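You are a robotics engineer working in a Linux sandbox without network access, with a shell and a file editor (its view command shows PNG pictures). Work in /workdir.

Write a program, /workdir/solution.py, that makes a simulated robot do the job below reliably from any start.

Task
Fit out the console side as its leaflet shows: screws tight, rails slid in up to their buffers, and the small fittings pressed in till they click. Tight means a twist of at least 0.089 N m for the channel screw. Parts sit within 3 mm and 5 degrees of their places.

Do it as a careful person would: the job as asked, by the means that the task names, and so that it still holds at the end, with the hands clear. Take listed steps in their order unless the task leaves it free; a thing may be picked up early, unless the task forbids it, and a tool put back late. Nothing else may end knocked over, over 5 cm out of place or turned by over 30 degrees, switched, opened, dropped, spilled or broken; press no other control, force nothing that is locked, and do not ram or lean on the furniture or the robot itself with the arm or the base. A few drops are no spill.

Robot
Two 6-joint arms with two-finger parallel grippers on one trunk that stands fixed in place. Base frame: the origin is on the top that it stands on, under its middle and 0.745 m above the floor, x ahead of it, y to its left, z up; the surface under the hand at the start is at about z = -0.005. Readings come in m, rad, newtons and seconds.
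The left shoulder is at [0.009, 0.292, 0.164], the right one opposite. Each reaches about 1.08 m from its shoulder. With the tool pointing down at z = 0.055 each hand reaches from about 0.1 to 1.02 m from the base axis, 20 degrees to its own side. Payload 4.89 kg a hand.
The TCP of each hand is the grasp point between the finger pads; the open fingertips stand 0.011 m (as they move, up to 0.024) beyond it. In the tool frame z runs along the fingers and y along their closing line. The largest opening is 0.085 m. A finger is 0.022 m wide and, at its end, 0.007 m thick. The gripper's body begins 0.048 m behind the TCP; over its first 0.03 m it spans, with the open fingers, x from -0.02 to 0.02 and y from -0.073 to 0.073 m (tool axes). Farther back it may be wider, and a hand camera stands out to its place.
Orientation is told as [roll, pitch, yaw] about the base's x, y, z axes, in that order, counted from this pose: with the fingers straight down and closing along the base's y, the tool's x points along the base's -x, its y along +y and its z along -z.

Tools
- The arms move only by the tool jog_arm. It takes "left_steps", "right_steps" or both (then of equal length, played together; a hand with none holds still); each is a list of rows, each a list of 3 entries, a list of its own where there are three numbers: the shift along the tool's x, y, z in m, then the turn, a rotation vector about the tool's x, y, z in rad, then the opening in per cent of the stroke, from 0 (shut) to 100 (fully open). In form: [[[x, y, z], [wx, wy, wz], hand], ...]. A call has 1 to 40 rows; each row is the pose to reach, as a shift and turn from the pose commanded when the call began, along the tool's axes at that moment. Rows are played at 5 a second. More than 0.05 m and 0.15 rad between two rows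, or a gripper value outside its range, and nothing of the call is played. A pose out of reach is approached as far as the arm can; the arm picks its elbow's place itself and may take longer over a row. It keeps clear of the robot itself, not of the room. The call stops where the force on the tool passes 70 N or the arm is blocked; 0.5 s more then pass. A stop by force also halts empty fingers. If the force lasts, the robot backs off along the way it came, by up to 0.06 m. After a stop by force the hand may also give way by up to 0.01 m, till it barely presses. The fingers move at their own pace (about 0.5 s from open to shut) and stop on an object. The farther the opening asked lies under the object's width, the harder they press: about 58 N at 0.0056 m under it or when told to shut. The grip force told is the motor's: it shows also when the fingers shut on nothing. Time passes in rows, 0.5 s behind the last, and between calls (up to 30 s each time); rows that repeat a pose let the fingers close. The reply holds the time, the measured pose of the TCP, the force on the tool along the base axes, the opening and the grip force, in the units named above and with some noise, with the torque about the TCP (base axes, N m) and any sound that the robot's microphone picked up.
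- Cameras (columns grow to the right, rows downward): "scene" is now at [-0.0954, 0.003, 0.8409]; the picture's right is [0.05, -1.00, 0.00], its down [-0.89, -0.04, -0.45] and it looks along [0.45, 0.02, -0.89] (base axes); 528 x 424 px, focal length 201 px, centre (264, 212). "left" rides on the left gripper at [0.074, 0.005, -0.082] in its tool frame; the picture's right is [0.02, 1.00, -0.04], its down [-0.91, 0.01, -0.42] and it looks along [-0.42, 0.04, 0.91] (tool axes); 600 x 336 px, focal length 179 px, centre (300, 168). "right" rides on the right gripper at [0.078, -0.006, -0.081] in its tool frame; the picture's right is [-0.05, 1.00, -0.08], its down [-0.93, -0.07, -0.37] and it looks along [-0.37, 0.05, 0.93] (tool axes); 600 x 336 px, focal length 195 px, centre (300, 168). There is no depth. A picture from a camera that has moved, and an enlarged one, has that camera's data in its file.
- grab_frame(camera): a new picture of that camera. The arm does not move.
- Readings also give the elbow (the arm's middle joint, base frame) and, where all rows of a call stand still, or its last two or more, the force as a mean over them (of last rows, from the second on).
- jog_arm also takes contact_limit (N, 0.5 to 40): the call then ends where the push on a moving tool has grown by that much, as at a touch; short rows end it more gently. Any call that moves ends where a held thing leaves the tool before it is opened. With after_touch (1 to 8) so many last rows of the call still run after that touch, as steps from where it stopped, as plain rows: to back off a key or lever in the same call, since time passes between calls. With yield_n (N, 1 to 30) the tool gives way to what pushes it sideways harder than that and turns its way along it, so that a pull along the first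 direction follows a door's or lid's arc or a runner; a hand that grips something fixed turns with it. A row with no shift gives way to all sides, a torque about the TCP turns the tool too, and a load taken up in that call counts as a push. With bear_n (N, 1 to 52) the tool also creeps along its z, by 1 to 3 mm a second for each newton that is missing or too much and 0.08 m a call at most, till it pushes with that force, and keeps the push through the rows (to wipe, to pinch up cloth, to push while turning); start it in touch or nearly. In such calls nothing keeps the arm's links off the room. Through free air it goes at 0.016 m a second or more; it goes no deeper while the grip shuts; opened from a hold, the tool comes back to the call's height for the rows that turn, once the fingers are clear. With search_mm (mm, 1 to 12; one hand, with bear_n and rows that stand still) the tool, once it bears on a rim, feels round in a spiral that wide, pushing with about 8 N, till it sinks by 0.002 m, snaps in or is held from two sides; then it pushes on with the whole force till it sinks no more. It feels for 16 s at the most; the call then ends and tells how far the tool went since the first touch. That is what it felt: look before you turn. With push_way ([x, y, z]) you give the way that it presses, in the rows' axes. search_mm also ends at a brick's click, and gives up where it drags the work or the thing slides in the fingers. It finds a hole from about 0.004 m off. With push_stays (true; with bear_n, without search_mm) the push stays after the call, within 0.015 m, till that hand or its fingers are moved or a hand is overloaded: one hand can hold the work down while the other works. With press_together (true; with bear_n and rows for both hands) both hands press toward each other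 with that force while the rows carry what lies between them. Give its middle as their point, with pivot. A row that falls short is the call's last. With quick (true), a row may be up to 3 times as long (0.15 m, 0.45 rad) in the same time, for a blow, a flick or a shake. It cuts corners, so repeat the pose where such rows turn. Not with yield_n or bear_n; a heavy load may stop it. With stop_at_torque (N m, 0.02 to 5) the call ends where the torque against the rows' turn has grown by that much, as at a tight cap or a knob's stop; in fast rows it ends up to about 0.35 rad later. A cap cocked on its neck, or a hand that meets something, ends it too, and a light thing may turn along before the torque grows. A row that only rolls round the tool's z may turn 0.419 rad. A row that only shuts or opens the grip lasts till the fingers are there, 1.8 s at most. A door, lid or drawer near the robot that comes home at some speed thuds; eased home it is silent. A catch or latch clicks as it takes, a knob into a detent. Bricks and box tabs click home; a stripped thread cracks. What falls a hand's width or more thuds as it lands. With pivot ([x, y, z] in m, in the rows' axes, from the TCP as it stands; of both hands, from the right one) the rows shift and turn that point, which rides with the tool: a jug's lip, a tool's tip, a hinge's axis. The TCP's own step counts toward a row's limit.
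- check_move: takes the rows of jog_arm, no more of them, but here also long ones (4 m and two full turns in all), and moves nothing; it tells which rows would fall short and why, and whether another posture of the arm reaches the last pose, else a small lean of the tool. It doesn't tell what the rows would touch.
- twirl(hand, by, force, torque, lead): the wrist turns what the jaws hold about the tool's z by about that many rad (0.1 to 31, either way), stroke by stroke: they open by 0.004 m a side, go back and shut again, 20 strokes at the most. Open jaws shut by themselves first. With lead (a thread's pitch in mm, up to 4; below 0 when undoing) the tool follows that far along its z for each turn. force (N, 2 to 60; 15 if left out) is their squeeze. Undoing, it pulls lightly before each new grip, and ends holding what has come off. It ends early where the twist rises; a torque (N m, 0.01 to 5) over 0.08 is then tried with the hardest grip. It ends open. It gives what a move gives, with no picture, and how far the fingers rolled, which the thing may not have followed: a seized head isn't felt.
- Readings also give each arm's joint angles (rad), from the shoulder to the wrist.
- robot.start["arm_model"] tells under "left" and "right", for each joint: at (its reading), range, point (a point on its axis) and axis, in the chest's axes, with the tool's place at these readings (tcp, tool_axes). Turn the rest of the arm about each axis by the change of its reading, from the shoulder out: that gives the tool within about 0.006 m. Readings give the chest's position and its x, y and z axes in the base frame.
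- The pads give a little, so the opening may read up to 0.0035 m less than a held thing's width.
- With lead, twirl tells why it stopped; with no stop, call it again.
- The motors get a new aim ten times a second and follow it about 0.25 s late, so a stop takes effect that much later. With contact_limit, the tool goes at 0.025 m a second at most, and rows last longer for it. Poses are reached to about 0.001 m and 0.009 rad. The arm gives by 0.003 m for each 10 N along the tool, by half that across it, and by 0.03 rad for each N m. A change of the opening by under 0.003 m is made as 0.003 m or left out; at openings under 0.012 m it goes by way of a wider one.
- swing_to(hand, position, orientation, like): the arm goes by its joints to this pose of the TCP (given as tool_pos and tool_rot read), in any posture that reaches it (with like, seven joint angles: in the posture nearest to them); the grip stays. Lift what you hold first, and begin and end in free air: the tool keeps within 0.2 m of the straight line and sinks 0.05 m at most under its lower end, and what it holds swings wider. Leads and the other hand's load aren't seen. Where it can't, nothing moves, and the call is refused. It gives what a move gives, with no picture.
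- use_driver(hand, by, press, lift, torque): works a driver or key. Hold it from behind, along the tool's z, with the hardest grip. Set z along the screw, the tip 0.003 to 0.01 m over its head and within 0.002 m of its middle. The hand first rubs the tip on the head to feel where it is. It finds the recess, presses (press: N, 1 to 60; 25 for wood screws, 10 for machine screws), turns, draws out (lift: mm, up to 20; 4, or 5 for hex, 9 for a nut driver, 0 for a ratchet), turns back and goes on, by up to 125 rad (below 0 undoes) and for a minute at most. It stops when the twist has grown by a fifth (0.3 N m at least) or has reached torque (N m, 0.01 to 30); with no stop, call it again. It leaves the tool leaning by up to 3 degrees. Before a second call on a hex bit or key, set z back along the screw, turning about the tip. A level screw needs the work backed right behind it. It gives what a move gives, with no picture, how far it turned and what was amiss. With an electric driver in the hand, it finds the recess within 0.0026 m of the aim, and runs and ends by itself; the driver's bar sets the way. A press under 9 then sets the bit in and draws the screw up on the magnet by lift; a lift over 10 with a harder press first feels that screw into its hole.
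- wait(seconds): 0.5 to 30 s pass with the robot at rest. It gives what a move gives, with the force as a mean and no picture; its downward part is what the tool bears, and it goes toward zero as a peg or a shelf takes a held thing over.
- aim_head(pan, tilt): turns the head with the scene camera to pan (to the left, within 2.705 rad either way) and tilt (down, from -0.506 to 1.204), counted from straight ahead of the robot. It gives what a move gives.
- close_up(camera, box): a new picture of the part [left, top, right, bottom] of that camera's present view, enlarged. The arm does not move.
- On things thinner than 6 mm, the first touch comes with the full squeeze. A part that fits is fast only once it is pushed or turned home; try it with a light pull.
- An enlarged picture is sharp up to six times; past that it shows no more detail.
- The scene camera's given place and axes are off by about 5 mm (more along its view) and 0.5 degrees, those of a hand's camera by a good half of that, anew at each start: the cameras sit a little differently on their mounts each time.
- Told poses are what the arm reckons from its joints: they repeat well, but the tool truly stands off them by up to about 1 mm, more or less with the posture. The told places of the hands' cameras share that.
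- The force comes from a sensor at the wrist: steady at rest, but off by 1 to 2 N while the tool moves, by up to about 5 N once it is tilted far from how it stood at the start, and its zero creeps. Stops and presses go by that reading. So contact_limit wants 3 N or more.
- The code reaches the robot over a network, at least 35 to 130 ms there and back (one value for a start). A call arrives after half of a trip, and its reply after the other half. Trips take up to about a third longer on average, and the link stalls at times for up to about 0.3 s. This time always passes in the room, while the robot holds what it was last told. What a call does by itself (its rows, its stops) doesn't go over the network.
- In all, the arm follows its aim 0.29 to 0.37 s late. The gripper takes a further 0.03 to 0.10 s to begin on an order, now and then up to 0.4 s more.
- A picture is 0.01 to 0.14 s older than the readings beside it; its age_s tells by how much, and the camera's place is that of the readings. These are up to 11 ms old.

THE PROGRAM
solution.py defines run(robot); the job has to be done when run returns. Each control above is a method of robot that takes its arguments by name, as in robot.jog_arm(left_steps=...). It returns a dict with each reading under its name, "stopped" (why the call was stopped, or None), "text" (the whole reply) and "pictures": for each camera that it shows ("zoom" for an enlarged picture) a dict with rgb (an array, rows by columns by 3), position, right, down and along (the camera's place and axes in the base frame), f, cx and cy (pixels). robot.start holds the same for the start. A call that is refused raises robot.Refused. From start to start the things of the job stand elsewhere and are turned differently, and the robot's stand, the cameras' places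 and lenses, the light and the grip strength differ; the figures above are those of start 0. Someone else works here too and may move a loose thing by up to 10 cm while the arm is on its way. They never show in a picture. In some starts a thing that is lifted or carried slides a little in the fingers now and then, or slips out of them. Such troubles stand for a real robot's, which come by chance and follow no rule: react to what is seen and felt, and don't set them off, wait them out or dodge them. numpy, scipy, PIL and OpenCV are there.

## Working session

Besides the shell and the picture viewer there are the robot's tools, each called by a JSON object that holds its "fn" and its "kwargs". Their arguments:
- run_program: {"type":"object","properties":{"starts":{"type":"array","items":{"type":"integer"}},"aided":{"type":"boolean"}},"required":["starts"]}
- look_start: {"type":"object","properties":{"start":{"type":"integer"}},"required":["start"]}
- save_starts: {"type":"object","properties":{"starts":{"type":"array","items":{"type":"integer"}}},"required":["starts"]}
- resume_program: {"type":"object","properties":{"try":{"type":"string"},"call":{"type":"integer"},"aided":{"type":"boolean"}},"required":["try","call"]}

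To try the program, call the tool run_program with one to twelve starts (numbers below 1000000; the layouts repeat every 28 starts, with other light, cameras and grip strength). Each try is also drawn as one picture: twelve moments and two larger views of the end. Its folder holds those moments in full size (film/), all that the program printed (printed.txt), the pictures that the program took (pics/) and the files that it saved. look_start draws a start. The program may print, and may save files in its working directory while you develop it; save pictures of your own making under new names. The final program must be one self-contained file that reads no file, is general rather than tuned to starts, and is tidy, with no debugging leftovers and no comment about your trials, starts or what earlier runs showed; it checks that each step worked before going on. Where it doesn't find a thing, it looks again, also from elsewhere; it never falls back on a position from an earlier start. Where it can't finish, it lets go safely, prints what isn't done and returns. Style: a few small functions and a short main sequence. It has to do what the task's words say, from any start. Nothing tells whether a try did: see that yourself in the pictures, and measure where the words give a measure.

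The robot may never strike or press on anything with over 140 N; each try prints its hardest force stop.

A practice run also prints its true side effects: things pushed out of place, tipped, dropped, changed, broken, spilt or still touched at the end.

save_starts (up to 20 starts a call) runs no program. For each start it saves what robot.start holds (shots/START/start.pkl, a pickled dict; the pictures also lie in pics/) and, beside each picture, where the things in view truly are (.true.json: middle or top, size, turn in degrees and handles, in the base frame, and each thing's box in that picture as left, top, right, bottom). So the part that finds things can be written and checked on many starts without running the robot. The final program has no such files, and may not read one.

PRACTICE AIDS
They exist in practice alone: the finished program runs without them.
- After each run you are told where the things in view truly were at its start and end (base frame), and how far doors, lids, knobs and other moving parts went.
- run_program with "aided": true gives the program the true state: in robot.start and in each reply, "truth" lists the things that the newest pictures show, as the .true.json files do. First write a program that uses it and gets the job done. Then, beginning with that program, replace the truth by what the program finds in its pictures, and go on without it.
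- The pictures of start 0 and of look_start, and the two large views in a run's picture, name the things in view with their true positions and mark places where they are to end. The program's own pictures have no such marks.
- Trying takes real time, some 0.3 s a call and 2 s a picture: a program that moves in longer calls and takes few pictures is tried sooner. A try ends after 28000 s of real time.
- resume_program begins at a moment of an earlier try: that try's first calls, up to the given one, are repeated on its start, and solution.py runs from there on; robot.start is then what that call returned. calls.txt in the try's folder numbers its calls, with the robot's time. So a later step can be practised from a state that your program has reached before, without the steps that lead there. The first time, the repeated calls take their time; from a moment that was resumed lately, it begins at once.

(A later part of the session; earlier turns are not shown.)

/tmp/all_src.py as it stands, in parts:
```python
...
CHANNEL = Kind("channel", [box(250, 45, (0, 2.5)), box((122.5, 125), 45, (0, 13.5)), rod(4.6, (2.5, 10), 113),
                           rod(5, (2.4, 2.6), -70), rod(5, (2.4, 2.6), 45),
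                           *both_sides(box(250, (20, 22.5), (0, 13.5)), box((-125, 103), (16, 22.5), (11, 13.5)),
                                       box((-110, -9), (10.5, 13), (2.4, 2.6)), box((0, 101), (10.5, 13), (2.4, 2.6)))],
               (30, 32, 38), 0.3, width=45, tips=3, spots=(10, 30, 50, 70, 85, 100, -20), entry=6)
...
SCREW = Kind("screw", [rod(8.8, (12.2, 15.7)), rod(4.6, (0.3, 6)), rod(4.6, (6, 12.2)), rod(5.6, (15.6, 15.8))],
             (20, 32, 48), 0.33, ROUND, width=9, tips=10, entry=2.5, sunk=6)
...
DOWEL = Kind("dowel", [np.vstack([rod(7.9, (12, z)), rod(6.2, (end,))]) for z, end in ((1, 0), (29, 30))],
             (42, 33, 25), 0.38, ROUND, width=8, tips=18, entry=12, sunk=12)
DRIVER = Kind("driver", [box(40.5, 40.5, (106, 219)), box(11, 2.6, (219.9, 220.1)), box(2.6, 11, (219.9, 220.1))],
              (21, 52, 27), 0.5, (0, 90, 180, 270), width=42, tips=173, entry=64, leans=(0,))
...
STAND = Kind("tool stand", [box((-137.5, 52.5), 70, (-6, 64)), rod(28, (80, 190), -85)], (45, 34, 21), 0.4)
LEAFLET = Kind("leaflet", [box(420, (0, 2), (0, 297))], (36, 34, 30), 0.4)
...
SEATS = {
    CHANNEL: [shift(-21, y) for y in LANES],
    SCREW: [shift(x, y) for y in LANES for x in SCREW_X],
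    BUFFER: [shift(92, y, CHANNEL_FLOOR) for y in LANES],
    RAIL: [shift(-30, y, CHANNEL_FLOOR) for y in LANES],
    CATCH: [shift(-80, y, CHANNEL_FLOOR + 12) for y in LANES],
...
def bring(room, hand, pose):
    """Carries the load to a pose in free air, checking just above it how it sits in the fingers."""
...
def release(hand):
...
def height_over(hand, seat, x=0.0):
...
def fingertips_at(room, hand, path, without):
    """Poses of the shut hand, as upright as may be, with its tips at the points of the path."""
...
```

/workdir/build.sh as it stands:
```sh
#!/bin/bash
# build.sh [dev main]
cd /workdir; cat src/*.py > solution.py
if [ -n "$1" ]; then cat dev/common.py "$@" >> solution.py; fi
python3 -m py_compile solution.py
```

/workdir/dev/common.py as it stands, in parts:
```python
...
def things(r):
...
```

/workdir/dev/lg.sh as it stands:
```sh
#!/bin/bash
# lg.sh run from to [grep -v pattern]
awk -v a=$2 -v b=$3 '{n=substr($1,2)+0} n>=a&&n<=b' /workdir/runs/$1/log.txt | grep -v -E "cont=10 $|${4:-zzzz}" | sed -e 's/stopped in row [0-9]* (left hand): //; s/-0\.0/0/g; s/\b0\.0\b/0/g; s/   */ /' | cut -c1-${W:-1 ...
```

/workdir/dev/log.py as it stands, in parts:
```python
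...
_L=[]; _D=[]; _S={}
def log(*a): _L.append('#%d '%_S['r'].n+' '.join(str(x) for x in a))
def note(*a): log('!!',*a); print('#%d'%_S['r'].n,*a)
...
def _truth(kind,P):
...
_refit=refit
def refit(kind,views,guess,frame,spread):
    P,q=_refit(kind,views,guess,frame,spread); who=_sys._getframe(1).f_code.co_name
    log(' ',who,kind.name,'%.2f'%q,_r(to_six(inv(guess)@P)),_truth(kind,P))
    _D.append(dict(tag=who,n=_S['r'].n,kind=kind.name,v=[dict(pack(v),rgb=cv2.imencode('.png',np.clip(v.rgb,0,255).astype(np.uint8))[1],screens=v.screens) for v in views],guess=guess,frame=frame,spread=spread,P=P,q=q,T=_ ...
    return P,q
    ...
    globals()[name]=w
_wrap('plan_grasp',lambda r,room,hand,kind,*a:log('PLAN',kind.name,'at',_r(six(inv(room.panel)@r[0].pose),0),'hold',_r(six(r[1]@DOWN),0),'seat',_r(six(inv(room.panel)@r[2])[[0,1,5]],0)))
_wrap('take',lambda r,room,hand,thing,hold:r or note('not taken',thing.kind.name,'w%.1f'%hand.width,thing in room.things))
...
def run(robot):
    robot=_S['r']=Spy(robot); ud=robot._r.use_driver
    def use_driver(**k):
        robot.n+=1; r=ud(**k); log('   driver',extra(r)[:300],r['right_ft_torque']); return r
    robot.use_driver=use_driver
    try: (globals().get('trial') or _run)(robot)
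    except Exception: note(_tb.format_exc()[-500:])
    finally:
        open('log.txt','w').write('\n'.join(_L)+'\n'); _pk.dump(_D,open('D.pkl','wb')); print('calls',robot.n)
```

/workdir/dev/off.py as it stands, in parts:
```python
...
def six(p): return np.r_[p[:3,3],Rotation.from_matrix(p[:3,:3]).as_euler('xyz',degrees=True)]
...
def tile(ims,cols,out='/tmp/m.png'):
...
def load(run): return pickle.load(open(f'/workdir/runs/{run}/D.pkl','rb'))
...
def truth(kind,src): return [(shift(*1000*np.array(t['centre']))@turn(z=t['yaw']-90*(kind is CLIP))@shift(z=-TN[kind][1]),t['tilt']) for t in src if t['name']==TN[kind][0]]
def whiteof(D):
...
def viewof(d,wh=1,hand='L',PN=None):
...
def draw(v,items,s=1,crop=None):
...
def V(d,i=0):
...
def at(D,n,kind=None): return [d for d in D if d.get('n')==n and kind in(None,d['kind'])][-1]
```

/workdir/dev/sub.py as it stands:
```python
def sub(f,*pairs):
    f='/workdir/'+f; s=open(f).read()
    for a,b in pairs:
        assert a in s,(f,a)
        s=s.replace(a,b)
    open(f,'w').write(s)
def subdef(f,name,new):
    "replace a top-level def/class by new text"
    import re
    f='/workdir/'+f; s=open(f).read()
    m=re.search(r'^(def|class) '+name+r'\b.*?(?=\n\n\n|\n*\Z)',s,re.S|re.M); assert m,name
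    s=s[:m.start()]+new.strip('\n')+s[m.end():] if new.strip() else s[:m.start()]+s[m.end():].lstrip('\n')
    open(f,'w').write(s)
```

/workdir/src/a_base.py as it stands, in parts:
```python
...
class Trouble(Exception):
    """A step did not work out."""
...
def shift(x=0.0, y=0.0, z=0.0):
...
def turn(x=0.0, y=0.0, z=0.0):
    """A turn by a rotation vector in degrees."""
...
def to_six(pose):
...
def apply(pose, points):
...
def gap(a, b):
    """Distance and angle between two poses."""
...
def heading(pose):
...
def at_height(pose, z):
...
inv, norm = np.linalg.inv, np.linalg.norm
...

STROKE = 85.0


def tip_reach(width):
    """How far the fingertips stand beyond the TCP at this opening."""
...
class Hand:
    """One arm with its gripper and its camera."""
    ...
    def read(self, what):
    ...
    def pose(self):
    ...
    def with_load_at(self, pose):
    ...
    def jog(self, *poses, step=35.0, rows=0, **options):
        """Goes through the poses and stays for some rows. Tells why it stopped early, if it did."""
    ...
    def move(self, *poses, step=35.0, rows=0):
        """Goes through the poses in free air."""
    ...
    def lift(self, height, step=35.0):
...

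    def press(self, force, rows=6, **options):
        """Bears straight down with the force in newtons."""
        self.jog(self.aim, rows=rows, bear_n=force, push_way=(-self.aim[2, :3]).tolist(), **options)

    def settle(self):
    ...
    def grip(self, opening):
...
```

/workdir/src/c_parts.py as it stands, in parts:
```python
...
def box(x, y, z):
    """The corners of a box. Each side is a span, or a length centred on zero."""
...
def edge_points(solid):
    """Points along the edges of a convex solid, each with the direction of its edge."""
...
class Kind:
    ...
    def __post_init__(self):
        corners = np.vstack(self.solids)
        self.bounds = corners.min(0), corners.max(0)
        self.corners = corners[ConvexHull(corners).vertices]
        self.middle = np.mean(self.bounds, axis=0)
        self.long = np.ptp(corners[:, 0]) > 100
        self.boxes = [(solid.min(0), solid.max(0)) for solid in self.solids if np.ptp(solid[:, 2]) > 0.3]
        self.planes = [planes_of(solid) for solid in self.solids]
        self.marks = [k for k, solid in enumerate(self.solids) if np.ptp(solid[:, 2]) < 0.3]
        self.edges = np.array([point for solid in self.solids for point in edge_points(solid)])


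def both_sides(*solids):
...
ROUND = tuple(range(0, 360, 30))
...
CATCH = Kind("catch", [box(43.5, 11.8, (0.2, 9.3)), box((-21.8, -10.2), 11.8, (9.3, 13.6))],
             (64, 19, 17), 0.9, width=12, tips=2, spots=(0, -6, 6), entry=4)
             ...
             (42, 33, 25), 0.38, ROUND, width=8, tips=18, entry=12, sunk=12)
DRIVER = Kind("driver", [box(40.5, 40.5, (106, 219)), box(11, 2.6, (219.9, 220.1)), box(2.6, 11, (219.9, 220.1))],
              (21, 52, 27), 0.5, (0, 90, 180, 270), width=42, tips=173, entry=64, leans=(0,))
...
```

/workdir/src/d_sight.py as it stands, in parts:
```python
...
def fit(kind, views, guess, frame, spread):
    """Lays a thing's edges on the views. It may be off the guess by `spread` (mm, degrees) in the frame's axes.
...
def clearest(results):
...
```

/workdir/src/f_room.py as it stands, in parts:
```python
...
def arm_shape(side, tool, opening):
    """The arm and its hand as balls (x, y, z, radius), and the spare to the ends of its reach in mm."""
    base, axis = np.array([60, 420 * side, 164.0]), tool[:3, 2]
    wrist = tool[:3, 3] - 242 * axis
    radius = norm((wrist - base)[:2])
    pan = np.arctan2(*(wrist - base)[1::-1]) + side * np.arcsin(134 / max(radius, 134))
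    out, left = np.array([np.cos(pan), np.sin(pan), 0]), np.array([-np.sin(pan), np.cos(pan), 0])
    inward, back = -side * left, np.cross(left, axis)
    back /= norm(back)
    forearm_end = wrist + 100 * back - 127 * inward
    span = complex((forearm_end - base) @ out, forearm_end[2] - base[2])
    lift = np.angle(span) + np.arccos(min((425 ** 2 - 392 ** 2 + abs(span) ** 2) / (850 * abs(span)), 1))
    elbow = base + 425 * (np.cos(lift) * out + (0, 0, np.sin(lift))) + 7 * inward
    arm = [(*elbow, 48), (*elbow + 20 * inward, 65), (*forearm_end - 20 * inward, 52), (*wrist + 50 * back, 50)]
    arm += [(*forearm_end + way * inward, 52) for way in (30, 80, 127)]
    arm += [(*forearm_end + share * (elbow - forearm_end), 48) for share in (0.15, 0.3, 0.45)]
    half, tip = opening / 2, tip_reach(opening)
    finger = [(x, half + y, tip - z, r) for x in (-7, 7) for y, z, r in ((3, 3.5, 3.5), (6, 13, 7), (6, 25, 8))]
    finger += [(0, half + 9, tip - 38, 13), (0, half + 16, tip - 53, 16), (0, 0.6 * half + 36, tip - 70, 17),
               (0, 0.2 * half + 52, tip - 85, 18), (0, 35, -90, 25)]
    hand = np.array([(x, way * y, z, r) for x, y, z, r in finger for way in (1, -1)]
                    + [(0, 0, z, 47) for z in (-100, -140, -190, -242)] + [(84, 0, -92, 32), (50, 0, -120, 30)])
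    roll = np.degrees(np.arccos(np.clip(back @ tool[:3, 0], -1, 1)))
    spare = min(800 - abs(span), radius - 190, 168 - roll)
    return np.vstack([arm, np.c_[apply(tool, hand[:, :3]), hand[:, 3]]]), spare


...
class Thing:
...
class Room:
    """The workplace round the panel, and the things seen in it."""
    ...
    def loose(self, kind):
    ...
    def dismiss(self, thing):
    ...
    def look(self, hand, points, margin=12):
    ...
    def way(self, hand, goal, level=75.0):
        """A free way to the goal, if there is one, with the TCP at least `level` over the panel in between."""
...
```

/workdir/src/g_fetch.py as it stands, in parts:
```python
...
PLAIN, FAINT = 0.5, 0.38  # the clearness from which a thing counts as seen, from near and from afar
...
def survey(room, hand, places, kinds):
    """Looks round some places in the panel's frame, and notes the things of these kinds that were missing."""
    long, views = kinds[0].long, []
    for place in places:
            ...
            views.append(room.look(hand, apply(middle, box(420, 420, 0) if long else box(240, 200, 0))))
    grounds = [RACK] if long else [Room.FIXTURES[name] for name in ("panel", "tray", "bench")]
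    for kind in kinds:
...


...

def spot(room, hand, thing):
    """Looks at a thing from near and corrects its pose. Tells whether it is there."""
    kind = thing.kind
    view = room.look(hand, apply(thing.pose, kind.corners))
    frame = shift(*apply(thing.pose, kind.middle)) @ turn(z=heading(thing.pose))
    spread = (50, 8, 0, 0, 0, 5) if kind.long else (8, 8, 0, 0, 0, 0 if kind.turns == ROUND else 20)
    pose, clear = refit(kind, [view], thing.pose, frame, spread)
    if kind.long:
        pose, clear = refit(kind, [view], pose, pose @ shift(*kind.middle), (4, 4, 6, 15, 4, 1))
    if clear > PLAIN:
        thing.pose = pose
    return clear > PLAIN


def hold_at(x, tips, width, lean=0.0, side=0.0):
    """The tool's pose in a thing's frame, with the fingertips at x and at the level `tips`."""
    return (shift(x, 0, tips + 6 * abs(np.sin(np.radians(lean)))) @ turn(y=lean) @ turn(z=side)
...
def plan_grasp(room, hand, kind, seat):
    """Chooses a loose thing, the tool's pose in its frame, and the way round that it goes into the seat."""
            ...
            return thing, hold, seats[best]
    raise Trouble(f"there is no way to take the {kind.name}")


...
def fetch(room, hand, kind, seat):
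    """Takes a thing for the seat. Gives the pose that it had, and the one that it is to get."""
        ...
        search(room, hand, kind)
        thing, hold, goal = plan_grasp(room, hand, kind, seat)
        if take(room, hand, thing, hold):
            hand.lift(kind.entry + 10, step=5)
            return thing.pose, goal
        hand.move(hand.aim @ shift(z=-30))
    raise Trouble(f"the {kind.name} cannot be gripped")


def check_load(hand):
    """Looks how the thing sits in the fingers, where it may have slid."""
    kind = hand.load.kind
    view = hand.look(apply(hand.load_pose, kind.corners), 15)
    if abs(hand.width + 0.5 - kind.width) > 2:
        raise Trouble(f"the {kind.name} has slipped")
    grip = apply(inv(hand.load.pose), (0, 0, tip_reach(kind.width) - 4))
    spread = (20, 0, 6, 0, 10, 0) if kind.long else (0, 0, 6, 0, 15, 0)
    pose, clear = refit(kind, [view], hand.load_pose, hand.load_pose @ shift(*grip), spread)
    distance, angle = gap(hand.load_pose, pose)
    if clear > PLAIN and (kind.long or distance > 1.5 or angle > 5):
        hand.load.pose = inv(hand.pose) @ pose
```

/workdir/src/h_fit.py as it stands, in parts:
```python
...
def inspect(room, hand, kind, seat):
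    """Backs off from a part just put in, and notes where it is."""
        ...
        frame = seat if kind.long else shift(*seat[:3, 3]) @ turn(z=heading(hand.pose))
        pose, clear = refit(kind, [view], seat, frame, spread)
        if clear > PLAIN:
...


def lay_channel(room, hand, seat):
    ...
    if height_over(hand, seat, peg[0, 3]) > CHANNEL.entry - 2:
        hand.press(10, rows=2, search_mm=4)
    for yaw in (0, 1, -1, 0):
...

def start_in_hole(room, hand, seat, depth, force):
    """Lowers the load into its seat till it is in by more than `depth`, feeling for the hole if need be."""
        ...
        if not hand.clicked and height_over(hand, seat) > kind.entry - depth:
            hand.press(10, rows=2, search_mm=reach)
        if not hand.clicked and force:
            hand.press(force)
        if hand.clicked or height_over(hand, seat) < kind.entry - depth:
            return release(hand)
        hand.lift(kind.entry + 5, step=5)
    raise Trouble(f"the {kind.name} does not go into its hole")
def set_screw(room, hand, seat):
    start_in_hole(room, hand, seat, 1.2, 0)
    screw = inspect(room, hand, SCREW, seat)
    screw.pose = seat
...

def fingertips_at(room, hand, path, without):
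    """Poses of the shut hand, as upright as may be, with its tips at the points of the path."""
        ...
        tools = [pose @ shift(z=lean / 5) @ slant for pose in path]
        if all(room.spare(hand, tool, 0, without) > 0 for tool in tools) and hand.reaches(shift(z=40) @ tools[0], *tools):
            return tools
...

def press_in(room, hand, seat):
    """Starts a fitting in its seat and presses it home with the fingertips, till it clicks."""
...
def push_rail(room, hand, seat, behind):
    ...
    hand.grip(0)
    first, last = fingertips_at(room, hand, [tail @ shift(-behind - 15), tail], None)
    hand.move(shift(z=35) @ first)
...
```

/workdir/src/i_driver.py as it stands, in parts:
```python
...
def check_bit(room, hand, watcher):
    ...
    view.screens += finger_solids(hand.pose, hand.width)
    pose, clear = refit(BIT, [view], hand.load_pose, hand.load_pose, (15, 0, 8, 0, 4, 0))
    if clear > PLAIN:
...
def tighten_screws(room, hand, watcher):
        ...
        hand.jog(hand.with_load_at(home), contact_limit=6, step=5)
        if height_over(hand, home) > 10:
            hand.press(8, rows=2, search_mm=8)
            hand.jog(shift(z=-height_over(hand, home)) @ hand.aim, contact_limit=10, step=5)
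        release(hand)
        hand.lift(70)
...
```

```bash
cd /workdir && sed -i 's/; s\/-0\\.0\/0\/g; s\/\\b0\\.0\\b\/0\/g/; s\/-\\?\\b0\\.0\\b\/0\/g; s\/the left tool went since the first touch\/went\/; s\/; the commanded pose.*\/\//' dev/lg.sh; W=170 dev/lg.sh 027_start1 476 646 'height'; dev/lg.sh 027_start10 57 66
```

```text
#476 jog l [131.6 -44.9 42.9] F [-4 2 23] w0.0 bear=25 
#477 jog l [131.5 -45.1 41.9] F [-7 8 40] w0.0 bear=40 heard: snap
#480 inspect clip 1.26 [0 -0.2 -0.8 0 0 0] true[-0.7 0.9 1.1 0.3]t0
#481 PLAN clip at [395 -23 -26 0 0 0] hold [0 0 30 0 0 0] seat [131 45 90]
#484 spot clip 1.23 [0 -0.2 0 0 0 -0.4] true[-0.1 -0.4 -0.7 0.4]t0
#486 spot clip 1.26 [-0.1 -0.2 0 0 0 0.1] true[-0.1 -0.3 -0.7 0.3]t0
#493 check_load clip 1.09 [-0.6 0 0.5 0 3.1 0] true[0.3 0.7 -0.7 0.4]t0
#495 jog l [131.7 44.9 7.2] F [-0 0 -1] w16.0 cont=5 touch
#496 jog l [131.6 44.8 1.5] F [-1 -1 1] w16.0 bear=10 sear=3 went: [-0.0002, 0.0001, -0.006] | it sank and bears again, or is held from two sides
#497 jog l [131.5 45.2 1.2] F [-4 3 20] w16.0 bear=20 
#501 inspect clip 1.25 [0 0 1.0 0 0 0] true[-0.7 0.7 0.2 0.3]t0
#505 jog l [131.1 45.2 43.5] F [-1 -1 1] w0.0 cont=8 touch
#506 jog l [131.4 45.0 41.9] F [-6 5 26] w0.0 bear=25 heard: snap
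#509 inspect clip 1.32 [0 -0.2 -1.0 0 0 0] true[-0.7 0 1.2 0.3]t0
#510 PLAN dowel at [230 -25 -38 0 0 15] hold [0 0 42 0 0 0] seat [-110 107 30]
#513 spot dowel 0.23 [-7.8 9.1 0 0 0 0] true[-29.7 -92.5 -0.7]t0
#513 !! not taken dowel w18.0 False
#515 PLAN dowel at [295 -113 -38 0 0 -0] hold [0 0 42 0 0 0] seat [-110 107 0]
#518 spot dowel 0.91 [0.2 -1.0 0 0 0 0] true[-0.7 -0.6 -0.7]t0
#520 spot dowel 1.01 [0 0 0 0 0 0] true[-0.8 -0.5 -0.7]t0
#527 check_load dowel 1.94 [0.7 0 -0.4 0 -1.9 0] true[-1.1 -0.2 0.2]t1
#529 jog l [-109.8 107.6 -1.9] F [-1 -1 0] w8.0 cont=5 touch
#530 jog l [-109.4 106.2 -7.4] F [0 -1 -0] w7.7 bear=10 sear=3 went: [-0.0021, 0, -0.0056] | it sank and bears again, or is held from two sides
#531 jog l [-109.2 106.5 -8.3] F [-5 -0 20] w7.7 bear=20 
#535 inspect dowel 2.08 [0 -0.5 4.5 0 0 0] true[-0.1 -0.5 -0.3]t2
#539 jog l [-110.0 107.8 46.6] F [-0 -1 1] w0.0 cont=8 touch
#540 jog l [-109.6 109.0 45.7] F [-3 -1 25] w0.0 bear=25 
#541 jog l [-109.6 109.5 45.2] F [-5 0 38] w0.0 bear=40 
#542 jog l [-109.3 109.5 45.0] F [-8 0 51] w0.0 bear=52 
#545 inspect dowel 1.30 [0 0.8 4.4 0 0 0] true[-0.2 -0.8 -1.2]t5
#545 !! TROUBLE the dowel does not click in
#548 PLAN dowel at [-110 108 -8 0 0 0] hold [0 0 42 0 0 0] seat [-110 107 0]
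#551 spot dowel 1.25 [0 -0.3 0 0 0 0] true[-0.2 -0.6 -1.2]t5
#553 spot dowel 1.60 [0 0.3 0 0 0 0] true[-0.2 -0.8 -1.2]t5
#560 check_load dowel 1.50 [2.7 0 0.7 0 -6.9 0] true[-1.0 -0.1 -1.5]t4
#562 jog l [-110.9 107.9 5.4] F [2 1 -5] w7.7 cont=5 touch
#563 jog l [-107.6 106.3 -4.9] F [0 -1 -5] w7.7 bear=10 sear=3 went: [-0.0007, -0.0025, -0.01] | it sank and bears again, or is held from two sides
#564 jog l [-107.8 106.5 -5.0] F [-5 1 14] w7.7 bear=20 
#568 inspect dowel 1.67 [0 0 10.0 0 0 0] true[0.8 -0.1 -4.7]t7
#572 jog l [-110.3 107.9 47.6] F [-0 -0 0] w0.0 cont=8 touch
#573 jog l [-110.3 108.8 46.7] F [-2 -1 23] w0.0 bear=25 
#574 jog l [-110.3 108.9 46.5] F [-5 1 41] w0.0 bear=40 
#575 jog l [-110.5 109.1 46.2] F [-8 2 51] w0.0 bear=52 
#578 inspect dowel 0.79 [0 0.5 9.7 0 0 0] true[0.8 0.5 -5.4]t10
#578 !! TROUBLE the dowel does not click in
#581 PLAN dowel at [-110 107 -2 0 0 0] hold [0 0 42 0 0 0] seat [-110 107 0]
#584 spot dowel 0.79 [-0.1 0.1 0 0 0 0] true[0.9 0.4 -5.4]t10
#586 spot dowel 1.22 [-1.5 1.3 0 0 0 0] true[2.4 -0.9 -5.4]t10
#586 !! not taken dowel w18.0 True
#588 PLAN dowel at [-112 109 -2 0 0 0] hold [0 0 42 0 0 0] seat [-110 107 0]
#591 spot dowel 0.82 [1.3 0.1 0 0 0 0] true[1.1 -1.0 -5.4]t10
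#593 spot dowel 1.29 [-1.1 0.1 0 0 0 0] true[2.2 -1.1 -5.4]t10
#600 check_load dowel 1.64 [1.6 0 -0.3 0 -4.0 0] true[1.9 0.3 -4.9]t7
#601 jog l [-110.2 107.6 8.4] F [1 -0 -5] w7.7 cont=10 touch
#601 !! TROUBLE the dowel meets something on its way
#605 jog l [-110.3 108.7 15.1] F [-0 -0 0] w7.7 cont=6 touch
#609 PLAN dowel at [-111 109 -2 0 0 0] hold [0 0 42 0 0 0] seat [-110 107 0]
#612 spot dowel 0.95 [8.4 -4.7 0 0 0 0] true[-6.2 2.6 6.6]t15
#612 !! not taken dowel w18.4 True
#614 PLAN dowel at [-103 104 -2 0 0 0] hold [0 0 42 0 0 0] seat [-110 107 0]
#617 spot dowel 0.79 [-0.3 0 0 0 0 0] true[-5.9 2.6 6.6]t15
#619 spot dowel 1.08 [1.4 0 0 0 0 0] true[-7.2 2.6 6.6]t15
#626 check_load dowel 1.70 [-4.4 0 -0.1 0 10.9 0] true[-7.8 0 5.9]t6
#628 jog l [-110.6 107.6 -5.0] F [-1 -1 1] w7.7 cont=5 touch
#629 jog l [-110.7 107.6 -5.2] F [-6 -1 20] w7.7 bear=20 
#633 inspect dowel 0.62 [0 -1.0 6.7 0 0 0] true[10.8 1.2 3.5]t89
#637 jog l [-110.2 106.8 40.6] F [-1 -1 1] w0.0 cont=8 
#638 jog l [-110.7 108.4 31.0] F [-2 3 23] w0.0 bear=25 
#639 jog l [-110.7 108.6 30.8] F [-6 5 40] w0.0 bear=40 
#640 jog l [-111.5 110.7 31.0] F [-3 8 52] w0.0 bear=52 
#643 inspect dowel 0.60 [0 -0.1 -2.1 0 0 0] true[11.8 1.3 2.3]t89
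#643 !! TROUBLE the dowel does not click in
#57 cal left [318.6 30.5 40.9 0 0 -95.6] [0.2 0 -0.1 0 0 0] [0.99 0.97 1.04]
#60 find buffer 0.75[281 -24] 0.56[230 -11]
#60 find catch 0.63[271 20] 0.62[360 20]
#60 find clip 0.54[330 -24] 0.52[395 -24]
#60 find screw 2.17[95 -139] 1.56[290 -72] 1.51[340 -72] 1.41[390 -72] 1.35[241 -72] 1.10[204 -131] 0.85[286 -34] 0.81[284 -12] 0.76[274 -13]
#60 find dowel 1.21[167 71] 0.96[295 -114] 0.96[334 -116] 0.68[421 -131] 0.67[215 -115] 0.66[414 -116] 0.63[162 -142] 0.62[316 -20] 0.61[436 -106]
#66 find rail 1.10[-331 45] 0.41[-314 151] 0.38[-335 -137]
#66 find rail 1.19[-330 45] 0.72[-314 154]
#66 find channel 1.25[-332 -128] 0.78[-324 -24] 0.42[-324 48]
#66 find channel 1.07[-324 -22] 0.56[-322 43]
```

```bash
cd /workdir && cat >> dev/log.py <<'E'
def _snap(room):
    _S['room']=room
    _D.append(dict(tag='snap',n=_S['r'].n,kind='',things=[(t.kind.name,t.pose.round(4).tolist(),t.fitted,t.margin) for t in room.things],load={h:_S[h].load and (_S[h].load.kind.name,_S[h].load.pose.round(5).tolist()) for h in('left','right')}))
_fp=fit_part
def fit_part(room,hand,kind,seat): _snap(room); log('PART',kind.name); return _fp(room,hand,kind,seat)
_ts=tighten_screws
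def tighten_screws(room,*a): _snap(room); log('PART driver'); return _ts(room,*a)
def restore(robot):
    K={k.name:k for k in list(SEATS)+[DRIVER,STAND,LEAFLET]}; H=[]
    for n in('left','right'):
        r=robot.wait(seconds=.5); r['pictures']=robot.grab_frame(camera=n)['pictures']; robot.start=r; h=Hand(robot,n); H.append(h)
        h.opening=min(85,h.width) if h.read('finger_force')<5 else 0
        h.panel,h.correction,h.mount,h.white=[np.array(x) for x in STATE[n]]
    room=Room(H[0].panel)
    def ortho(p): p=np.array(p); p[:3,:3]=Rotation.from_matrix(p[:3,:3]).as_matrix(); return p
    room.things=[Thing(K[k],ortho(p),f,m) for k,p,f,m in STATE['things']]
    return room,*H
E
cat > dev/state.py <<'E'
# state.py run n -> /tmp/state.py
import pickle,sys,numpy as np
D=pickle.load(open(f'/workdir/runs/{sys.argv[1]}/D.pkl','rb')); S={d['hand']:[np.asarray(d[k]).tolist() for k in('PN','c','m','white')] for d in D if d['tag']=='cal'}
s=[d for d in D if d['tag']=='snap' and d['n']<=int(sys.argv[2])]; S['things']=s[-1]['things'] if s else []
open('/tmp/state.py','w').write('STATE='+repr(S)+'\n')
E
python3 dev/state.py 027_start1 509; sed -n 505,512p runs/027_start1/calls.txt | cut -c1-150
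cat > dev/t1.py <<'E'
def trial(robot):
    room,L,R=restore(robot); PN=room.panel
    room.things=[Thing(k,PN@s,True) for k in SEATS if k is not DOWEL and k is not SCREW for s in SEATS[k]]+[Thing(DOWEL,PN@shift(u,-115,-38)) for u in range(215,420,40)]
    room.things+=[Thing(LEAFLET,shift(499,235,-9)@turn(z=-86)@turn(x=-28),margin=8)]+[Thing(k,shift(511,-276,-3)@turn(z=-128),margin=8) for k in(STAND,DRIVER)]
    def st(tag,S):
        L.look(apply(S,DOWEL.corners),15); log('   STATE',tag,_truth(DOWEL,PN@shift(*(inv(PN)@S)[:3,3])),L.clicked)
    def straight(forces,xy):
        out=L.pose[:2,3]-(60,420); a=np.arctan2(out[1],out[0])+np.arcsin(134/norm(out)); way=np.array([-.18*np.cos(a),-.18*np.sin(a),-1]); way/=norm(way)
        for f in forces:
            if L.clicked: return
            d=xy-L.pose[:2,3]+.15*L.read('contact_force')[:2]
            L.jog(shift(*d*(norm(d)>.5))@L.aim,rows=6,bear_n=f,push_way=(way@L.aim[:3,:3]).tolist())
    for mode,seat in zip('ABCABC',SEATS[DOWEL]):
        home,S=fetch(room,L,DOWEL,PN@seat); bring(room,L,S@shift(z=16)); L.clicked=False; log('MODE',mode)
        L.jog(L.with_load_at(S),contact_limit=5,step=1.5)
        if mode=='A': L.press(40,rows=2,search_mm=3)
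        elif height_over(L,S)>6: L.press(10,rows=2,search_mm=3)
        st('set',S)
        if mode=='B': straight((10,20,30,40),L.with_load_at(S)[:2,3]); st('pushed',S)
        release(L); L.lift(30); st('released',S)
        if not L.clicked:
            L.grip(0); top=S@shift(z=30); above,home=fingertips_at(room,L,[top@shift(z=14),top],None)
            L.move(shift(z=25)@above,above); L.jog(home,contact_limit=5,step=2); straight((10,20,30,40,52),L.pose[:2,3]); st('tips',S)
            if not L.clicked: L.press(40,rows=2,search_mm=2); st('tipsearch',S)
            L.lift(30)
        room.things.append(Thing(DOWEL,S,True))
E
./build.sh dev/log.py /tmp/state.py dev/t1.py
```

```text
505 746.8 s jog_arm
506 748.7 s jog_arm
507 750.4 s jog_arm
508 751.9 s jog_arm
509 751.9 s close_up
510 752.2 s check_move
511 752.3 s check_move
512 756.0 s jog_arm
```

{"fn": "resume_program", "kwargs": {"try": "027_start1", "call": 508, "aided": true}}

```text
start 1: the program ran to its end; ended at 1030 s after 178 calls; force stops 0; side effects: none; picture: runs/028_start1/film.png
truly, at the start (base frame, m): runner channel middle [0.182, 0.4, 0.003], turned -87.0 degrees; runner rail middle [0.348, 0.404, 0.012], turned -99.0 degrees; runner channel middle [0.274, 0.405, 0.003], turned -94.0 degrees; runner rail middle [0.426, 0.404, 0.012], turned -85.0 degrees; runner buffer middle [0.281, -0.175, 0.017], turned -84.0 degrees; release catch middle [0.321, -0.199, 0.011], turned -91.0 degrees; panel clip middle [0.276, -0.258, 0.011], turned -1.0 degrees; runner buffer middle [0.266, -0.215, 0.017], turned -86.0 degrees; release catch middle [0.319, -0.289, 0.011], turned -91.0 degrees; panel clip middle [0.274, -0.323, 0.011], turned -1.0 degrees; electric cross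 screwdriver middle [0.509, -0.27, 0.149], turned -129.0 degrees; way bar (green end pushed in: it drives in; red: o middle [0.505, -0.267, 0.099], slid to 0.005 (shut -0.005, open 0.005); cross screwdriver middle [0.562, -0.205, 0.091], turned -129.0 degrees; electric cross screwdriver shaft middle [0.51, -0.27, 0.046], turned to 0.1 degrees (shut 0.0, open 360.0); tool block middle [0.537, -0.237, 0.025], turned -129.0 degrees; console side middle [0.307, 0.072, 0.023], turned -91.0 degrees
truly, at the end (base frame, m): runner channel middle [0.352, 0.092, 0.036], turned -91.0 degrees; runner rail middle [0.262, 0.103, 0.048], turned -91.0 degrees; runner channel middle [0.262, 0.094, 0.036], turned -91.0 degrees; runner rail middle [0.353, 0.101, 0.048], turned -91.0 degrees; runner buffer middle [0.259, -0.019, 0.046], turned -91.0 degrees; release catch middle [0.263, 0.153, 0.052], turned -91.0 degrees; panel clip middle [0.259, -0.058, 0.038], turned 89.0 degrees; runner buffer middle [0.35, -0.021, 0.046], turned -91.0 degrees; release catch middle [0.354, 0.151, 0.052], turned -91.0 degrees; panel clip middle [0.349, -0.06, 0.038], turned 89.0 degrees; fluted dowel middle [0.197, -0.035, 0.035], turned -78.0 degrees; console side middle [0.306, 0.072, 0.023], turned -91.0 degrees; way bar (green end pushed in: it drives in; red: o middle [0.503, -0.271, 0.099], slid to 0.005 (shut -0.005, open 0.005); electric cross screwdriver middle [0.507, -0.272, 0.149], turned -130.0 degrees; electric cross screwdriver shaft middle [0.507, -0.275, 0.046], turned to -10926.8 degrees (shut 0.0, open 360.0); tool block middle [0.534, -0.243, 0.025], turned -129.0 degrees
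truly, parts that move: way bar (green end pushed in: it drives in; red: o slides from -5 (shut) to 5 (open) mm: 5 at the start, 5 to 5 on the way, 5 at the end; electric cross screwdriver shaft turns from 0 (shut) to 360 (open) degrees: 0.1 at the start, -10926.8 to 0.1 on the way, -10926.8 at the end
calls 178
```

```bash
cd /workdir; W=150 dev/lg.sh 028_start1 0 646 'height|spot|released|check_l'
```

```text
#5 PLAN dowel at [215 -115 -38 0 0 0] hold [0 0 42 0 0 0] seat [-110 107 0]
#18 MODE A
#19 jog l [-109.8 107.0 -3.7] F [0 -1 0] w8.0 cont=5 touch
#20 jog l [-110.5 106.7 -17.0] F [-0 -1 1] w8.0 bear=40 sear=3 went: [-0.0013, 0.001, -0.0127] | heard: snap | it sank and bears again, or is held fro
#21 STATE set true[-1.1 -1.1 -0.7]t1 True
#25 PLAN dowel at [255 -115 -38 0 0 0] hold [0 0 42 0 0 0] seat [0 107 0]
#38 MODE B
#39 jog l [-0.1 107.6 -1.6] F [-1 -1 0] w8.0 cont=5 touch
#40 jog l [-1.1 107.4 -7.1] F [-1 -2 -0] w8.0 bear=10 sear=3 went: [0.0003, 0.0015, -0.0055] | it sank and bears again, or is held from two sides
#41 STATE set true[-1.2 0.4 5.3]t2 False
#42 jog l [-0.7 107.2 -7.1] F [-1 4 10] w8.0 bear=10 
#43 jog l [0.1 107.0 -7.6] F [-1 4 22] w8.0 bear=20 
#44 jog l [1.3 107.2 -10.9] F [-2 -2 29] w8.0 bear=30 
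#45 jog l [1.2 107.0 -16.8] F [2 -2 40] w8.0 bear=40 
#46 STATE pushed true[-0.1 -0.6 3.3]t4 False
#54 jog l [0.2 106.6 46.3] F [-0 -1 1] w0.0 cont=5 touch
#55 jog l [0.1 106.5 46.1] F [0 -2 10] w0.0 bear=10 
#56 jog l [0.1 106.7 45.8] F [-2 -1 20] w0.0 bear=20 
#57 jog l [0.3 106.7 45.5] F [-1 -2 29] w0.0 bear=30 
#58 jog l [-0.7 106.5 40.9] F [0 2 40] w0.0 bear=40 heard: snap
#59 STATE tips true[-1.1 -0.6 -0.7]t2 True
#62 PLAN dowel at [295 -115 -38 0 0 0] hold [0 0 42 0 0 0] seat [110 107 0]
#75 MODE C
#76 jog l [109.6 107.5 -2.2] F [0 0 0] w8.0 cont=5 touch
#77 jog l [109.3 106.6 -7.0] F [-1 -1 1] w8.0 bear=10 sear=3 went: [-0.0015, 0.0012, -0.0046] | it sank and bears again, or is held from two sides
#78 STATE set true[-1.1 -1.2 5.3]t2 False
#85 jog l [110.8 107.1 47.6] F [-0 -1 1] w0.0 cont=5 touch
#86 jog l [110.0 106.7 47.2] F [0 -0 9] w0.0 bear=10 
#87 jog l [110.8 107.4 46.5] F [-1 -0 21] w0.0 bear=20 
#88 jog l [110.7 106.6 41.0] F [-0 -1 25] w0.0 bear=30 heard: snap
#89 STATE tips true[-1.1 -0.2 -0.7]t1 True
#92 PLAN dowel at [335 -115 -38 0 0 0] hold [0 0 42 0 0 0] seat [-110 -107 0]
#105 MODE A
#106 jog l [-109.1 -106.9 -2.1] F [-1 -0 0] w8.0 cont=5 touch
#107 jog l [-109.0 -107.3 -18.2] F [-1 -0 2] w8.0 bear=40 sear=3 went: [-0.0006, -0.0002, -0.0161] | it sank and bears again, or is held from two side
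#108 STATE set true[-0.4 -1.1 4.3]t2 False
#115 jog l [-110.0 -106.8 46.0] F [-1 -1 1] w0.0 cont=5 touch
#116 jog l [-110.0 -106.9 45.6] F [-1 -2 12] w0.0 bear=10 
#117 jog l [-109.8 -106.7 45.5] F [-2 -0 20] w0.0 bear=20 
#118 jog l [-109.9 -107.0 45.4] F [-2 -1 31] w0.0 bear=30 
#119 jog l [-109.7 -106.2 45.1] F [-2 2 41] w0.0 bear=40 
#120 jog l [-110.4 -107.2 39.1] F [-0 -1 52] w0.0 bear=52 heard: snap
#121 STATE tips true[-0.4 -1.1 -1.7]t2 True
#124 PLAN dowel at [375 -115 -38 0 0 0] hold [0 0 42 0 0 0] seat [0 -107 0]
#137 MODE B
#138 jog l [0.6 -106.8 -3.2] F [-1 -1 -2] w8.0 cont=5 touch
#139 jog l [0.4 -107.2 -7.9] F [-1 -1 -1] w8.0 bear=10 sear=3 went: [-0.0017, -0.0001, -0.0045] | it sank and bears again, or is held from two sides
#140 STATE set true[-0.3 -0.6 4.3]t2 False
#141 jog l [0.4 -107.0 -8.0] F [-6 -2 11] w8.0 bear=10 
#142 jog l [0.4 -107.2 -8.7] F [-4 -0 20] w8.0 bear=20 
#143 jog l [-0.2 -107.0 -14.5] F [-5 -5 27] w8.0 bear=30 heard: snap
#144 STATE pushed true[-0.3 -0.6 -0.7]t2 True
#149 PLAN dowel at [415 -115 -38 0 0 0] hold [0 0 42 0 0 0] seat [110 -107 0]
#162 MODE C
#163 jog l [109.9 -105.6 -0.3] F [-1 -1 0] w8.0 cont=5 touch
#164 jog l [108.8 -107.0 -7.2] F [-1 -2 0] w7.7 bear=10 sear=3 went: [-0.0007, 0.002, -0.0067] | it sank and bears again, or is held from two sides
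#165 STATE set true[-1.3 -0.2 5.3]t5 False
#172 jog l [110.4 -107.1 47.9] F [-0 -1 1] w0.0 cont=5 touch
#173 jog l [110.3 -107.1 47.5] F [1 -1 10] w0.0 bear=10 
#174 jog l [110.0 -107.0 46.5] F [0 -1 20] w0.0 bear=20 
#175 jog l [110.7 -107.6 41.0] F [-1 -3 25] w0.0 bear=30 heard: snap
#176 STATE tips true[-1.3 -0.2 -0.7]t3 True
```

```bash
cd /workdir
cat > /tmp/a.py <<'E'
exec(open('/workdir/dev/off.py').read())
D=load('027_start1'); d=at(D,121); v=V(d); ims=[draw(v,[(CHANNEL,d['P'])])]
for s in (.05,.1,.2,.5,1):
    P,q=fit(CHANNEL,[v],d['guess'],d['frame'],s*np.array(d['spread'])); print(s,q,to_six(inv(d['guess'])@P))
d=at(D,272); v=V(d); ims.append(draw(v,[(DRIVER,d['P'])])); print([t for t in d['T'] if 'electric' in t['name']][0], six(d['P']))
tile(ims,2)
E
python3 /tmp/a.py
```

```text
0.05 0.5112632971334582 [-0.2  -0.   -0.41 -0.   -0.56  0.  ]
0.1 0.5334946809829464 [-0.56 -0.   -0.69 -0.   -1.07  0.  ]
0.2 0.5381116810032623 [-0.87 -0.   -0.85 -0.   -1.51  0.  ]
0.5 0.5888247104502519 [-1.93 -0.   -1.56 -0.   -2.53  0.  ]
1 0.5961252833239605 [-5.58 -0.   -5.61 -0.   -3.48  0.  ]
{'name': 'electric cross screwdriver', 'centre': [0.509, -0.27, 0.149], 'size': [0.042, 0.042, 0.134], 'yaw': -129.0, 'tilt': 0, 'foot_top_z': [0.082, 0.217]} [ 510.5  -272.02   -3.65    0.      0.    -39.57]
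```

View /tmp/m.png

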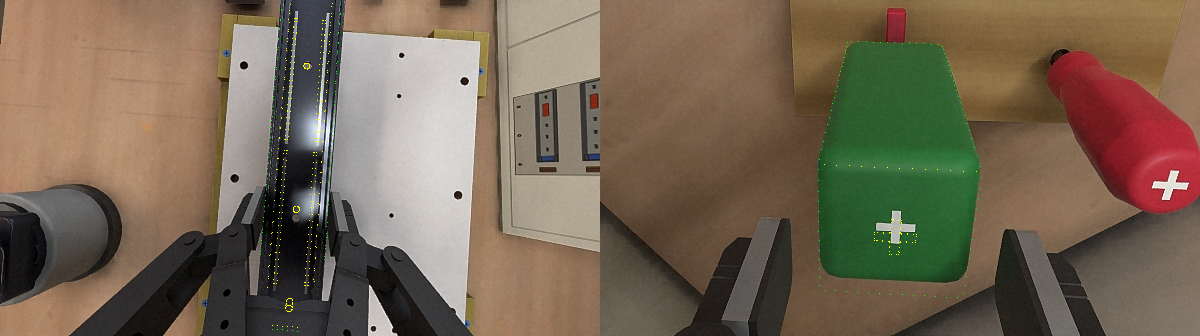

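```bash
cd /workdir && python3 - <<'E'
exec(open('/workdir/dev/sub.py').read())
sub('src/c_parts.py',('box(40.5, 40.5, (106, 219)), box(11, 2.6, (219.9, 220.1)), box(2.6, 11, (219.9, 220.1))','box(40, 40, (112, 218)), box(11, 2.6, (220.2, 220.4)), box(2.6, 11, (220.2, 220.4))'),
('''        self.edges = np.array([point for solid in self.solids for point in edge_points(solid)])''','''        edges = np.array([point for solid in self.solids for point in edge_points(solid)])
        crosswise = abs(edges[:, 1, np.ptp(corners, axis=0).argmax()]) < 0.9
        self.edges = np.repeat(edges, 1 + 2 * crosswise * (np.ptp(corners, axis=0).max() > 100), axis=0)'''))
sub('src/a_base.py',('''    def press(self, force, rows=6, **options):
        """Bears straight down with the force in newtons."""
        self.jog(self.aim, rows=rows, bear_n=force, push_way=(-self.aim[2, :3]).tolist(), **options)
''','''    def bear(self, force, *poses, **options):
        """Bears down with a force in newtons, aiming a little inward since the arm gives outward under it."""
        out = complex(*self.pose[:2, 3] - SHOULDER[:2] * (1, self.side))
        inward = -0.18 * np.exp(1j * (np.angle(out) + self.side * np.arcsin(134 / abs(out))))
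        way = np.array([inward.real, inward.imag, -1]) @ self.aim[:3, :3]
        self.jog(*poses, bear_n=force, push_way=(way / norm(way)).tolist(), **options)

    def feel_for_hole(self, reach):
        self.bear(10, self.aim, rows=2, search_mm=reach)

    def press(self, *forces):
        """Presses straight down with one force after the other, till something clicks."""
        spot = self.pose[:2, 3]
        for force in forces:
            if not self.clicked:
                astray = self.pose[:2, 3] - spot - 0.15 * self.read("contact_force")[:2]
                self.bear(force, shift(*-astray * (norm(astray) > 0.5)) @ self.aim, rows=6)
'''),('STROKE = 85.0','STROKE = 85.0\nSHOULDER = np.array([60.0, 420.0, 164.0])  # on the left arm\'s first axis'))
sub('src/f_room.py',('np.array([60, 420 * side, 164.0])','SHOULDER * (1, side, 1)'))
subdef('src/d_sight.py','refit','''
def refit(kind, views, guess, frame, near, far):
    """A fit within the spread `near`, unless one within the spread `far` is much clearer."""
    close, wide = (fit(kind, views, guess, frame, spread) for spread in (near, far))
    return wide if wide[1] > close[1] + 0.1 else close
''')
subdef('src/g_fetch.py','spot','''
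def spot(room, hand, thing):
    """Looks at a thing from near and corrects its pose. Tells whether it is there."""
    kind, guesses = thing.kind, [thing.pose]
    view = room.look(hand, apply(thing.pose, kind.corners))
    frame = shift(*apply(thing.pose, kind.middle)) @ turn(z=heading(thing.pose))
    spread = np.array((50, 8, 0, 0, 0, 5) if kind.long else (8, 8, 0, 0, 0, 0 if kind.turns == ROUND else 20))
    if 180 not in kind.turns:
        guesses.append(thing.pose @ turn(z=180))
    pose, clear = clearest(refit(kind, [view], guess, frame, np.minimum(spread, 3), spread) for guess in guesses)
    if kind.long:
        pose, clear = refit(kind, [view], pose, pose @ shift(*kind.middle), (1, 1, 0, 0, 0, 1), (4, 4, 6, 15, 4, 1))
    if clear > PLAIN:
        thing.pose = pose
    return clear > PLAIN
''')
subdef('src/g_fetch.py','check_load','''
def check_load(hand):
    """Looks how the thing sits in the fingers, where it may have slid."""
    kind = hand.load.kind
    if abs(hand.width + 0.5 - kind.width) > 2:
        raise Trouble(f"the {kind.name} has slipped")
    view = hand.look(apply(hand.load_pose, kind.corners), 15)
    grip = apply(inv(hand.load.pose), (0, 0, tip_reach(kind.width) - 4))
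    spreads = (((0, 0.6, 0.5, 0, 3, 0.6), (12, 0.6, 5, 0, 8, 0.6)) if kind.long
               else ((0.3, 0.3, 0.3, 0, 0, 0), (0.3, 0.3, 6, 0, 15, 0)))
    pose, clear = refit(kind, [view], hand.load_pose, hand.load_pose @ shift(*grip), *spreads)
    distance, angle = gap(hand.load_pose, pose)
    if clear > PLAIN and (kind.long or distance > 1.5 or angle > 5):
        hand.load.pose = inv(hand.pose) @ pose
''')
sub('src/g_fetch.py',('''        thing, hold, goal = plan_grasp(room, hand, kind, seat)
        if take''','''        thing, hold, goal = plan_grasp(room, hand, kind, seat) or (None, None, None)
        if not thing:
            for thing in room.loose(kind):
                room.dismiss(thing)
        elif take'''),('''        hand.move(hand.aim @ shift(z=-30))
    raise''','''        else:
            hand.move(hand.aim @ shift(z=-30))
    raise'''),
('''    raise Trouble(f"there is no way to take the {kind.name}")''','''    return None'''),
('''[Room.FIXTURES[name] for name in ("panel", "tray", "bench")]''','''[Room.FIXTURES["tray"]]'''))
sub('src/h_fit.py',('hand.press(10, rows=2, search_mm=4)','hand.feel_for_hole(4)'),('hand.press(10, rows=2, search_mm=reach)','hand.feel_for_hole(reach)'),
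('''        if not hand.clicked and force:
            hand.press(force)
        if hand.clicked or height_over(hand, seat) < kind.entry - depth:
            return release(hand)
''','''        if hand.clicked or height_over(hand, seat) < kind.entry - depth:
            return
'''),('seat, depth, force)','seat, depth)'),('''start_in_hole(room, hand, seat, 1.2, 0)
''','''start_in_hole(room, hand, seat, 1.2)
    release(hand)
'''),('refit(kind, [view], seat, frame, spread)','refit(kind, [view], seat, frame, np.multiply(spread, 0.15), spread)'))
subdef('src/h_fit.py','press_in','''
def press_home(room, hand, kind, seat):
    """Presses on a fitting with the fingertips, rubbing round a little if it sticks."""
    top = seat @ (shift(4, 0, 9.3) if kind is CATCH else shift(z=kind.bounds[1][2]))
    above, home = fingertips_at(room, hand, [top @ shift(z=kind.entry + 4), top])
    hand.opening = 0
    hand.move(shift(z=25) @ above, rows=4)
    hand.move(above)
    if hand.jog(shift(z=-2) @ home, contact_limit=6, step=2):
        hand.press(10, 20, 30, 40, 52)
        for radius in (1.2, 2.0):
            if not hand.clicked:
                circle = [shift(radius * np.cos(a), radius * np.sin(a)) @ hand.aim for a in range(13)]
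                hand.bear(50, *circle, hand.aim, rows=3)


def press_in(room, hand, seat):
    """Starts a fitting in its seat and presses it in till it clicks."""
    kind = hand.load.kind
    start_in_hole(room, hand, seat, 2.0)
    hand.press(10, 20)
    release(hand)
    hand.move(hand.aim @ shift(z=-10), shift(z=25) @ hand.aim @ shift(z=-10))
    if not hand.clicked:
        press_home(room, hand, kind, seat)
        hand.lift(25)
    if not hand.clicked:
        inspect(room, hand, kind, seat)
        raise Trouble(f"the {kind.name} does not click in")
    room.things.append(Thing(kind, seat))
    return room.things[-1]
''')
sub('src/h_fit.py',('path, without)','path)'),('tool, 0, without)','tool, 0)'),('tail], None)','tail])'))
sub('src/i_driver.py',('hand.load_pose, hand.load_pose, (15, 0, 8, 0, 4, 0))','hand.load_pose, hand.pose, (0, 0, 0.5, 0, 0.6, 0), (0, 0, 8, 0, 6, 0))'),
('''        if height_over(hand, home) > 10:
            hand.press(8, rows=2, search_mm=8)
            hand.jog(shift(z=-height_over(hand, home)) @ hand.aim, contact_limit=10, step=5)
''','''        if height_over(hand, home) > DRIVER.entry - 2:
            hand.feel_for_hole(6)
        if height_over(hand, home) > 4:
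            hand.jog(shift(z=2 - height_over(hand, home)) @ hand.aim, step=3, yield_n=2)
'''))
sub('dev/log.py',('''def refit(kind,views,guess,frame,spread):
    P,q=_refit(kind,views,guess,frame,spread); who=_sys._getframe(1).f_code.co_name''','''def refit(kind,views,guess,frame,*spread):
    P,q=_refit(kind,views,guess,frame,*spread); who=_sys._getframe(1).f_code.co_name.replace('<genexpr>','spot')'''),
("lambda r,room,hand,kind,*a:log('PLAN'","lambda r,room,hand,kind,*a:note('no plan',kind.name) if not r else log('PLAN'"),
("def log(*a): _L.append(","import time as _time; _t0=_time.time()\ndef log(*a): _L.append("),("print('calls',robot.n)","print('calls',robot.n,'cpu %.0f real %.0f'%(_time.process_time(),_time.time()-_t0))"))
E
cat > /tmp/a.py <<'E'
exec(open('/workdir/dev/off.py').read())
D=load('027_start1')
for r in ('027_start1','027_start10'):
  for d in load(r):
    if d['tag']=='check_load' and K[d['kind']].long:
        k=K[d['kind']]; o=[]
        for g,sp in ((np.eye(4),(0, 0.6, 0.5, 0, 3, 0.6)),(np.eye(4),(12, 0.6, 5, 0, 8, 0.6)),(shift(8,0,3)@turn(y=4),(12, 0.6, 5, 0, 8, 0.6))):
            P,q=fit(k,[V(d)],d['guess']@g,d['frame'],sp); o.append('%.2f%s'%(q,to_six(inv(d['guess'])@P)[[0,1,2,4,5]].round(1)))
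        print(k.name,*o)
for n in (270,272):
    d=at(D,n); P,q=fit(DRIVER,[V(d)],d['guess'],d['frame'],d['spread']); print(q,six(P))
for r in ('024_start1','024_start12'):
    D=load(r); PN=[d for d in D if d['tag']=='calR'][0]['PR']
    d=[d for d in D if d['tag']=='drvz'][0]; v=viewof(d,whiteof(D),'R'); P=truth(DRIVER,d['T'])[0][0]; P=at_height(P,PN[2,3]-36)
    Q,q=fit(DRIVER,[v],P,P,(4,4,0,0,0,8)); print(q,to_six(inv(P)@Q))
E
python3 /tmp/a.py
```

```text
channel 0.96[ 0.   0.6  0.1 -0.  -0.4] 0.95[ 0.4  0.6  0.3  0.4 -0.5] 0.95[ 0.2  0.6  0.2  0.4 -0.4]
channel 1.13[-0.   0.3  0.4  0.3  0.1] 1.13[0.2 0.3 0.4 0.3 0.2] 1.13[0.1 0.2 0.8 0.5 0.2]
channel 1.10[ 0.8  0.7 -4.3 -3.8 -0.5] 1.20[-0.2  0.7 -4.9 -5.6 -0.5] 1.21[ 0.1  0.7 -5.  -5.4 -0.5]
rail 1.16[ 0.   0.1 -0.2 -0.2  0. ] 1.21[ 0.3 -0.  -0.6 -0.4 -0. ] 0.87[ 0.7 -0.1  0.8 -2.5  0. ]
rail 1.20[ 0.   0.2 -0.2 -0.1  0. ] 1.19[ 0.2  0.2 -0.5 -0.3  0. ] 0.73[ 0.1  0.2 -1.4 -3.2  0.1]
channel 0.76[-0.  -0.2  0.2  0.3  0.1] 0.76[-0.3 -0.2  0.9  0.4  0. ] 0.76[-0.3 -0.2  1.   0.6  0. ]
channel 0.83[-0.1  0.1  0.5  0.5 -0. ] 0.84[-0.8  0.1  0.5 -0.2 -0.1] 0.84[-0.8  0.1  0.4 -0.1 -0. ]
1.084563406070964 [ 507.98 -269.76   -3.65    0.      0.    -38.74]
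1.0999026752837073 [ 507.66 -269.76   -3.65    0.      0.    -39.13]
1.0781613413489037 [ 0.41 -1.13  0.    0.    0.    0.1 ]
1.070507270240308 [-0.54 -1.12  0.    0.    0.   -0.17]
```

```bash
cd /workdir && python3 - <<'E'
exec(open('/workdir/dev/sub.py').read())
sub('src/c_parts.py',('(112, 218)','(112, 219.5)'),('(220.2, 220.4)','(221.4, 221.6)'))
sub('src/d_sight.py',('''    return wide if wide[1] > close[1] + 0.1 else close''','''    if wide[1] < close[1] + 0.1:
        return close
    return clearest([wide, fit(kind, views, wide[0], frame, np.multiply(far, 0.4))])'''))
E
./build.sh dev/log.py
```

```text
(no output)
```

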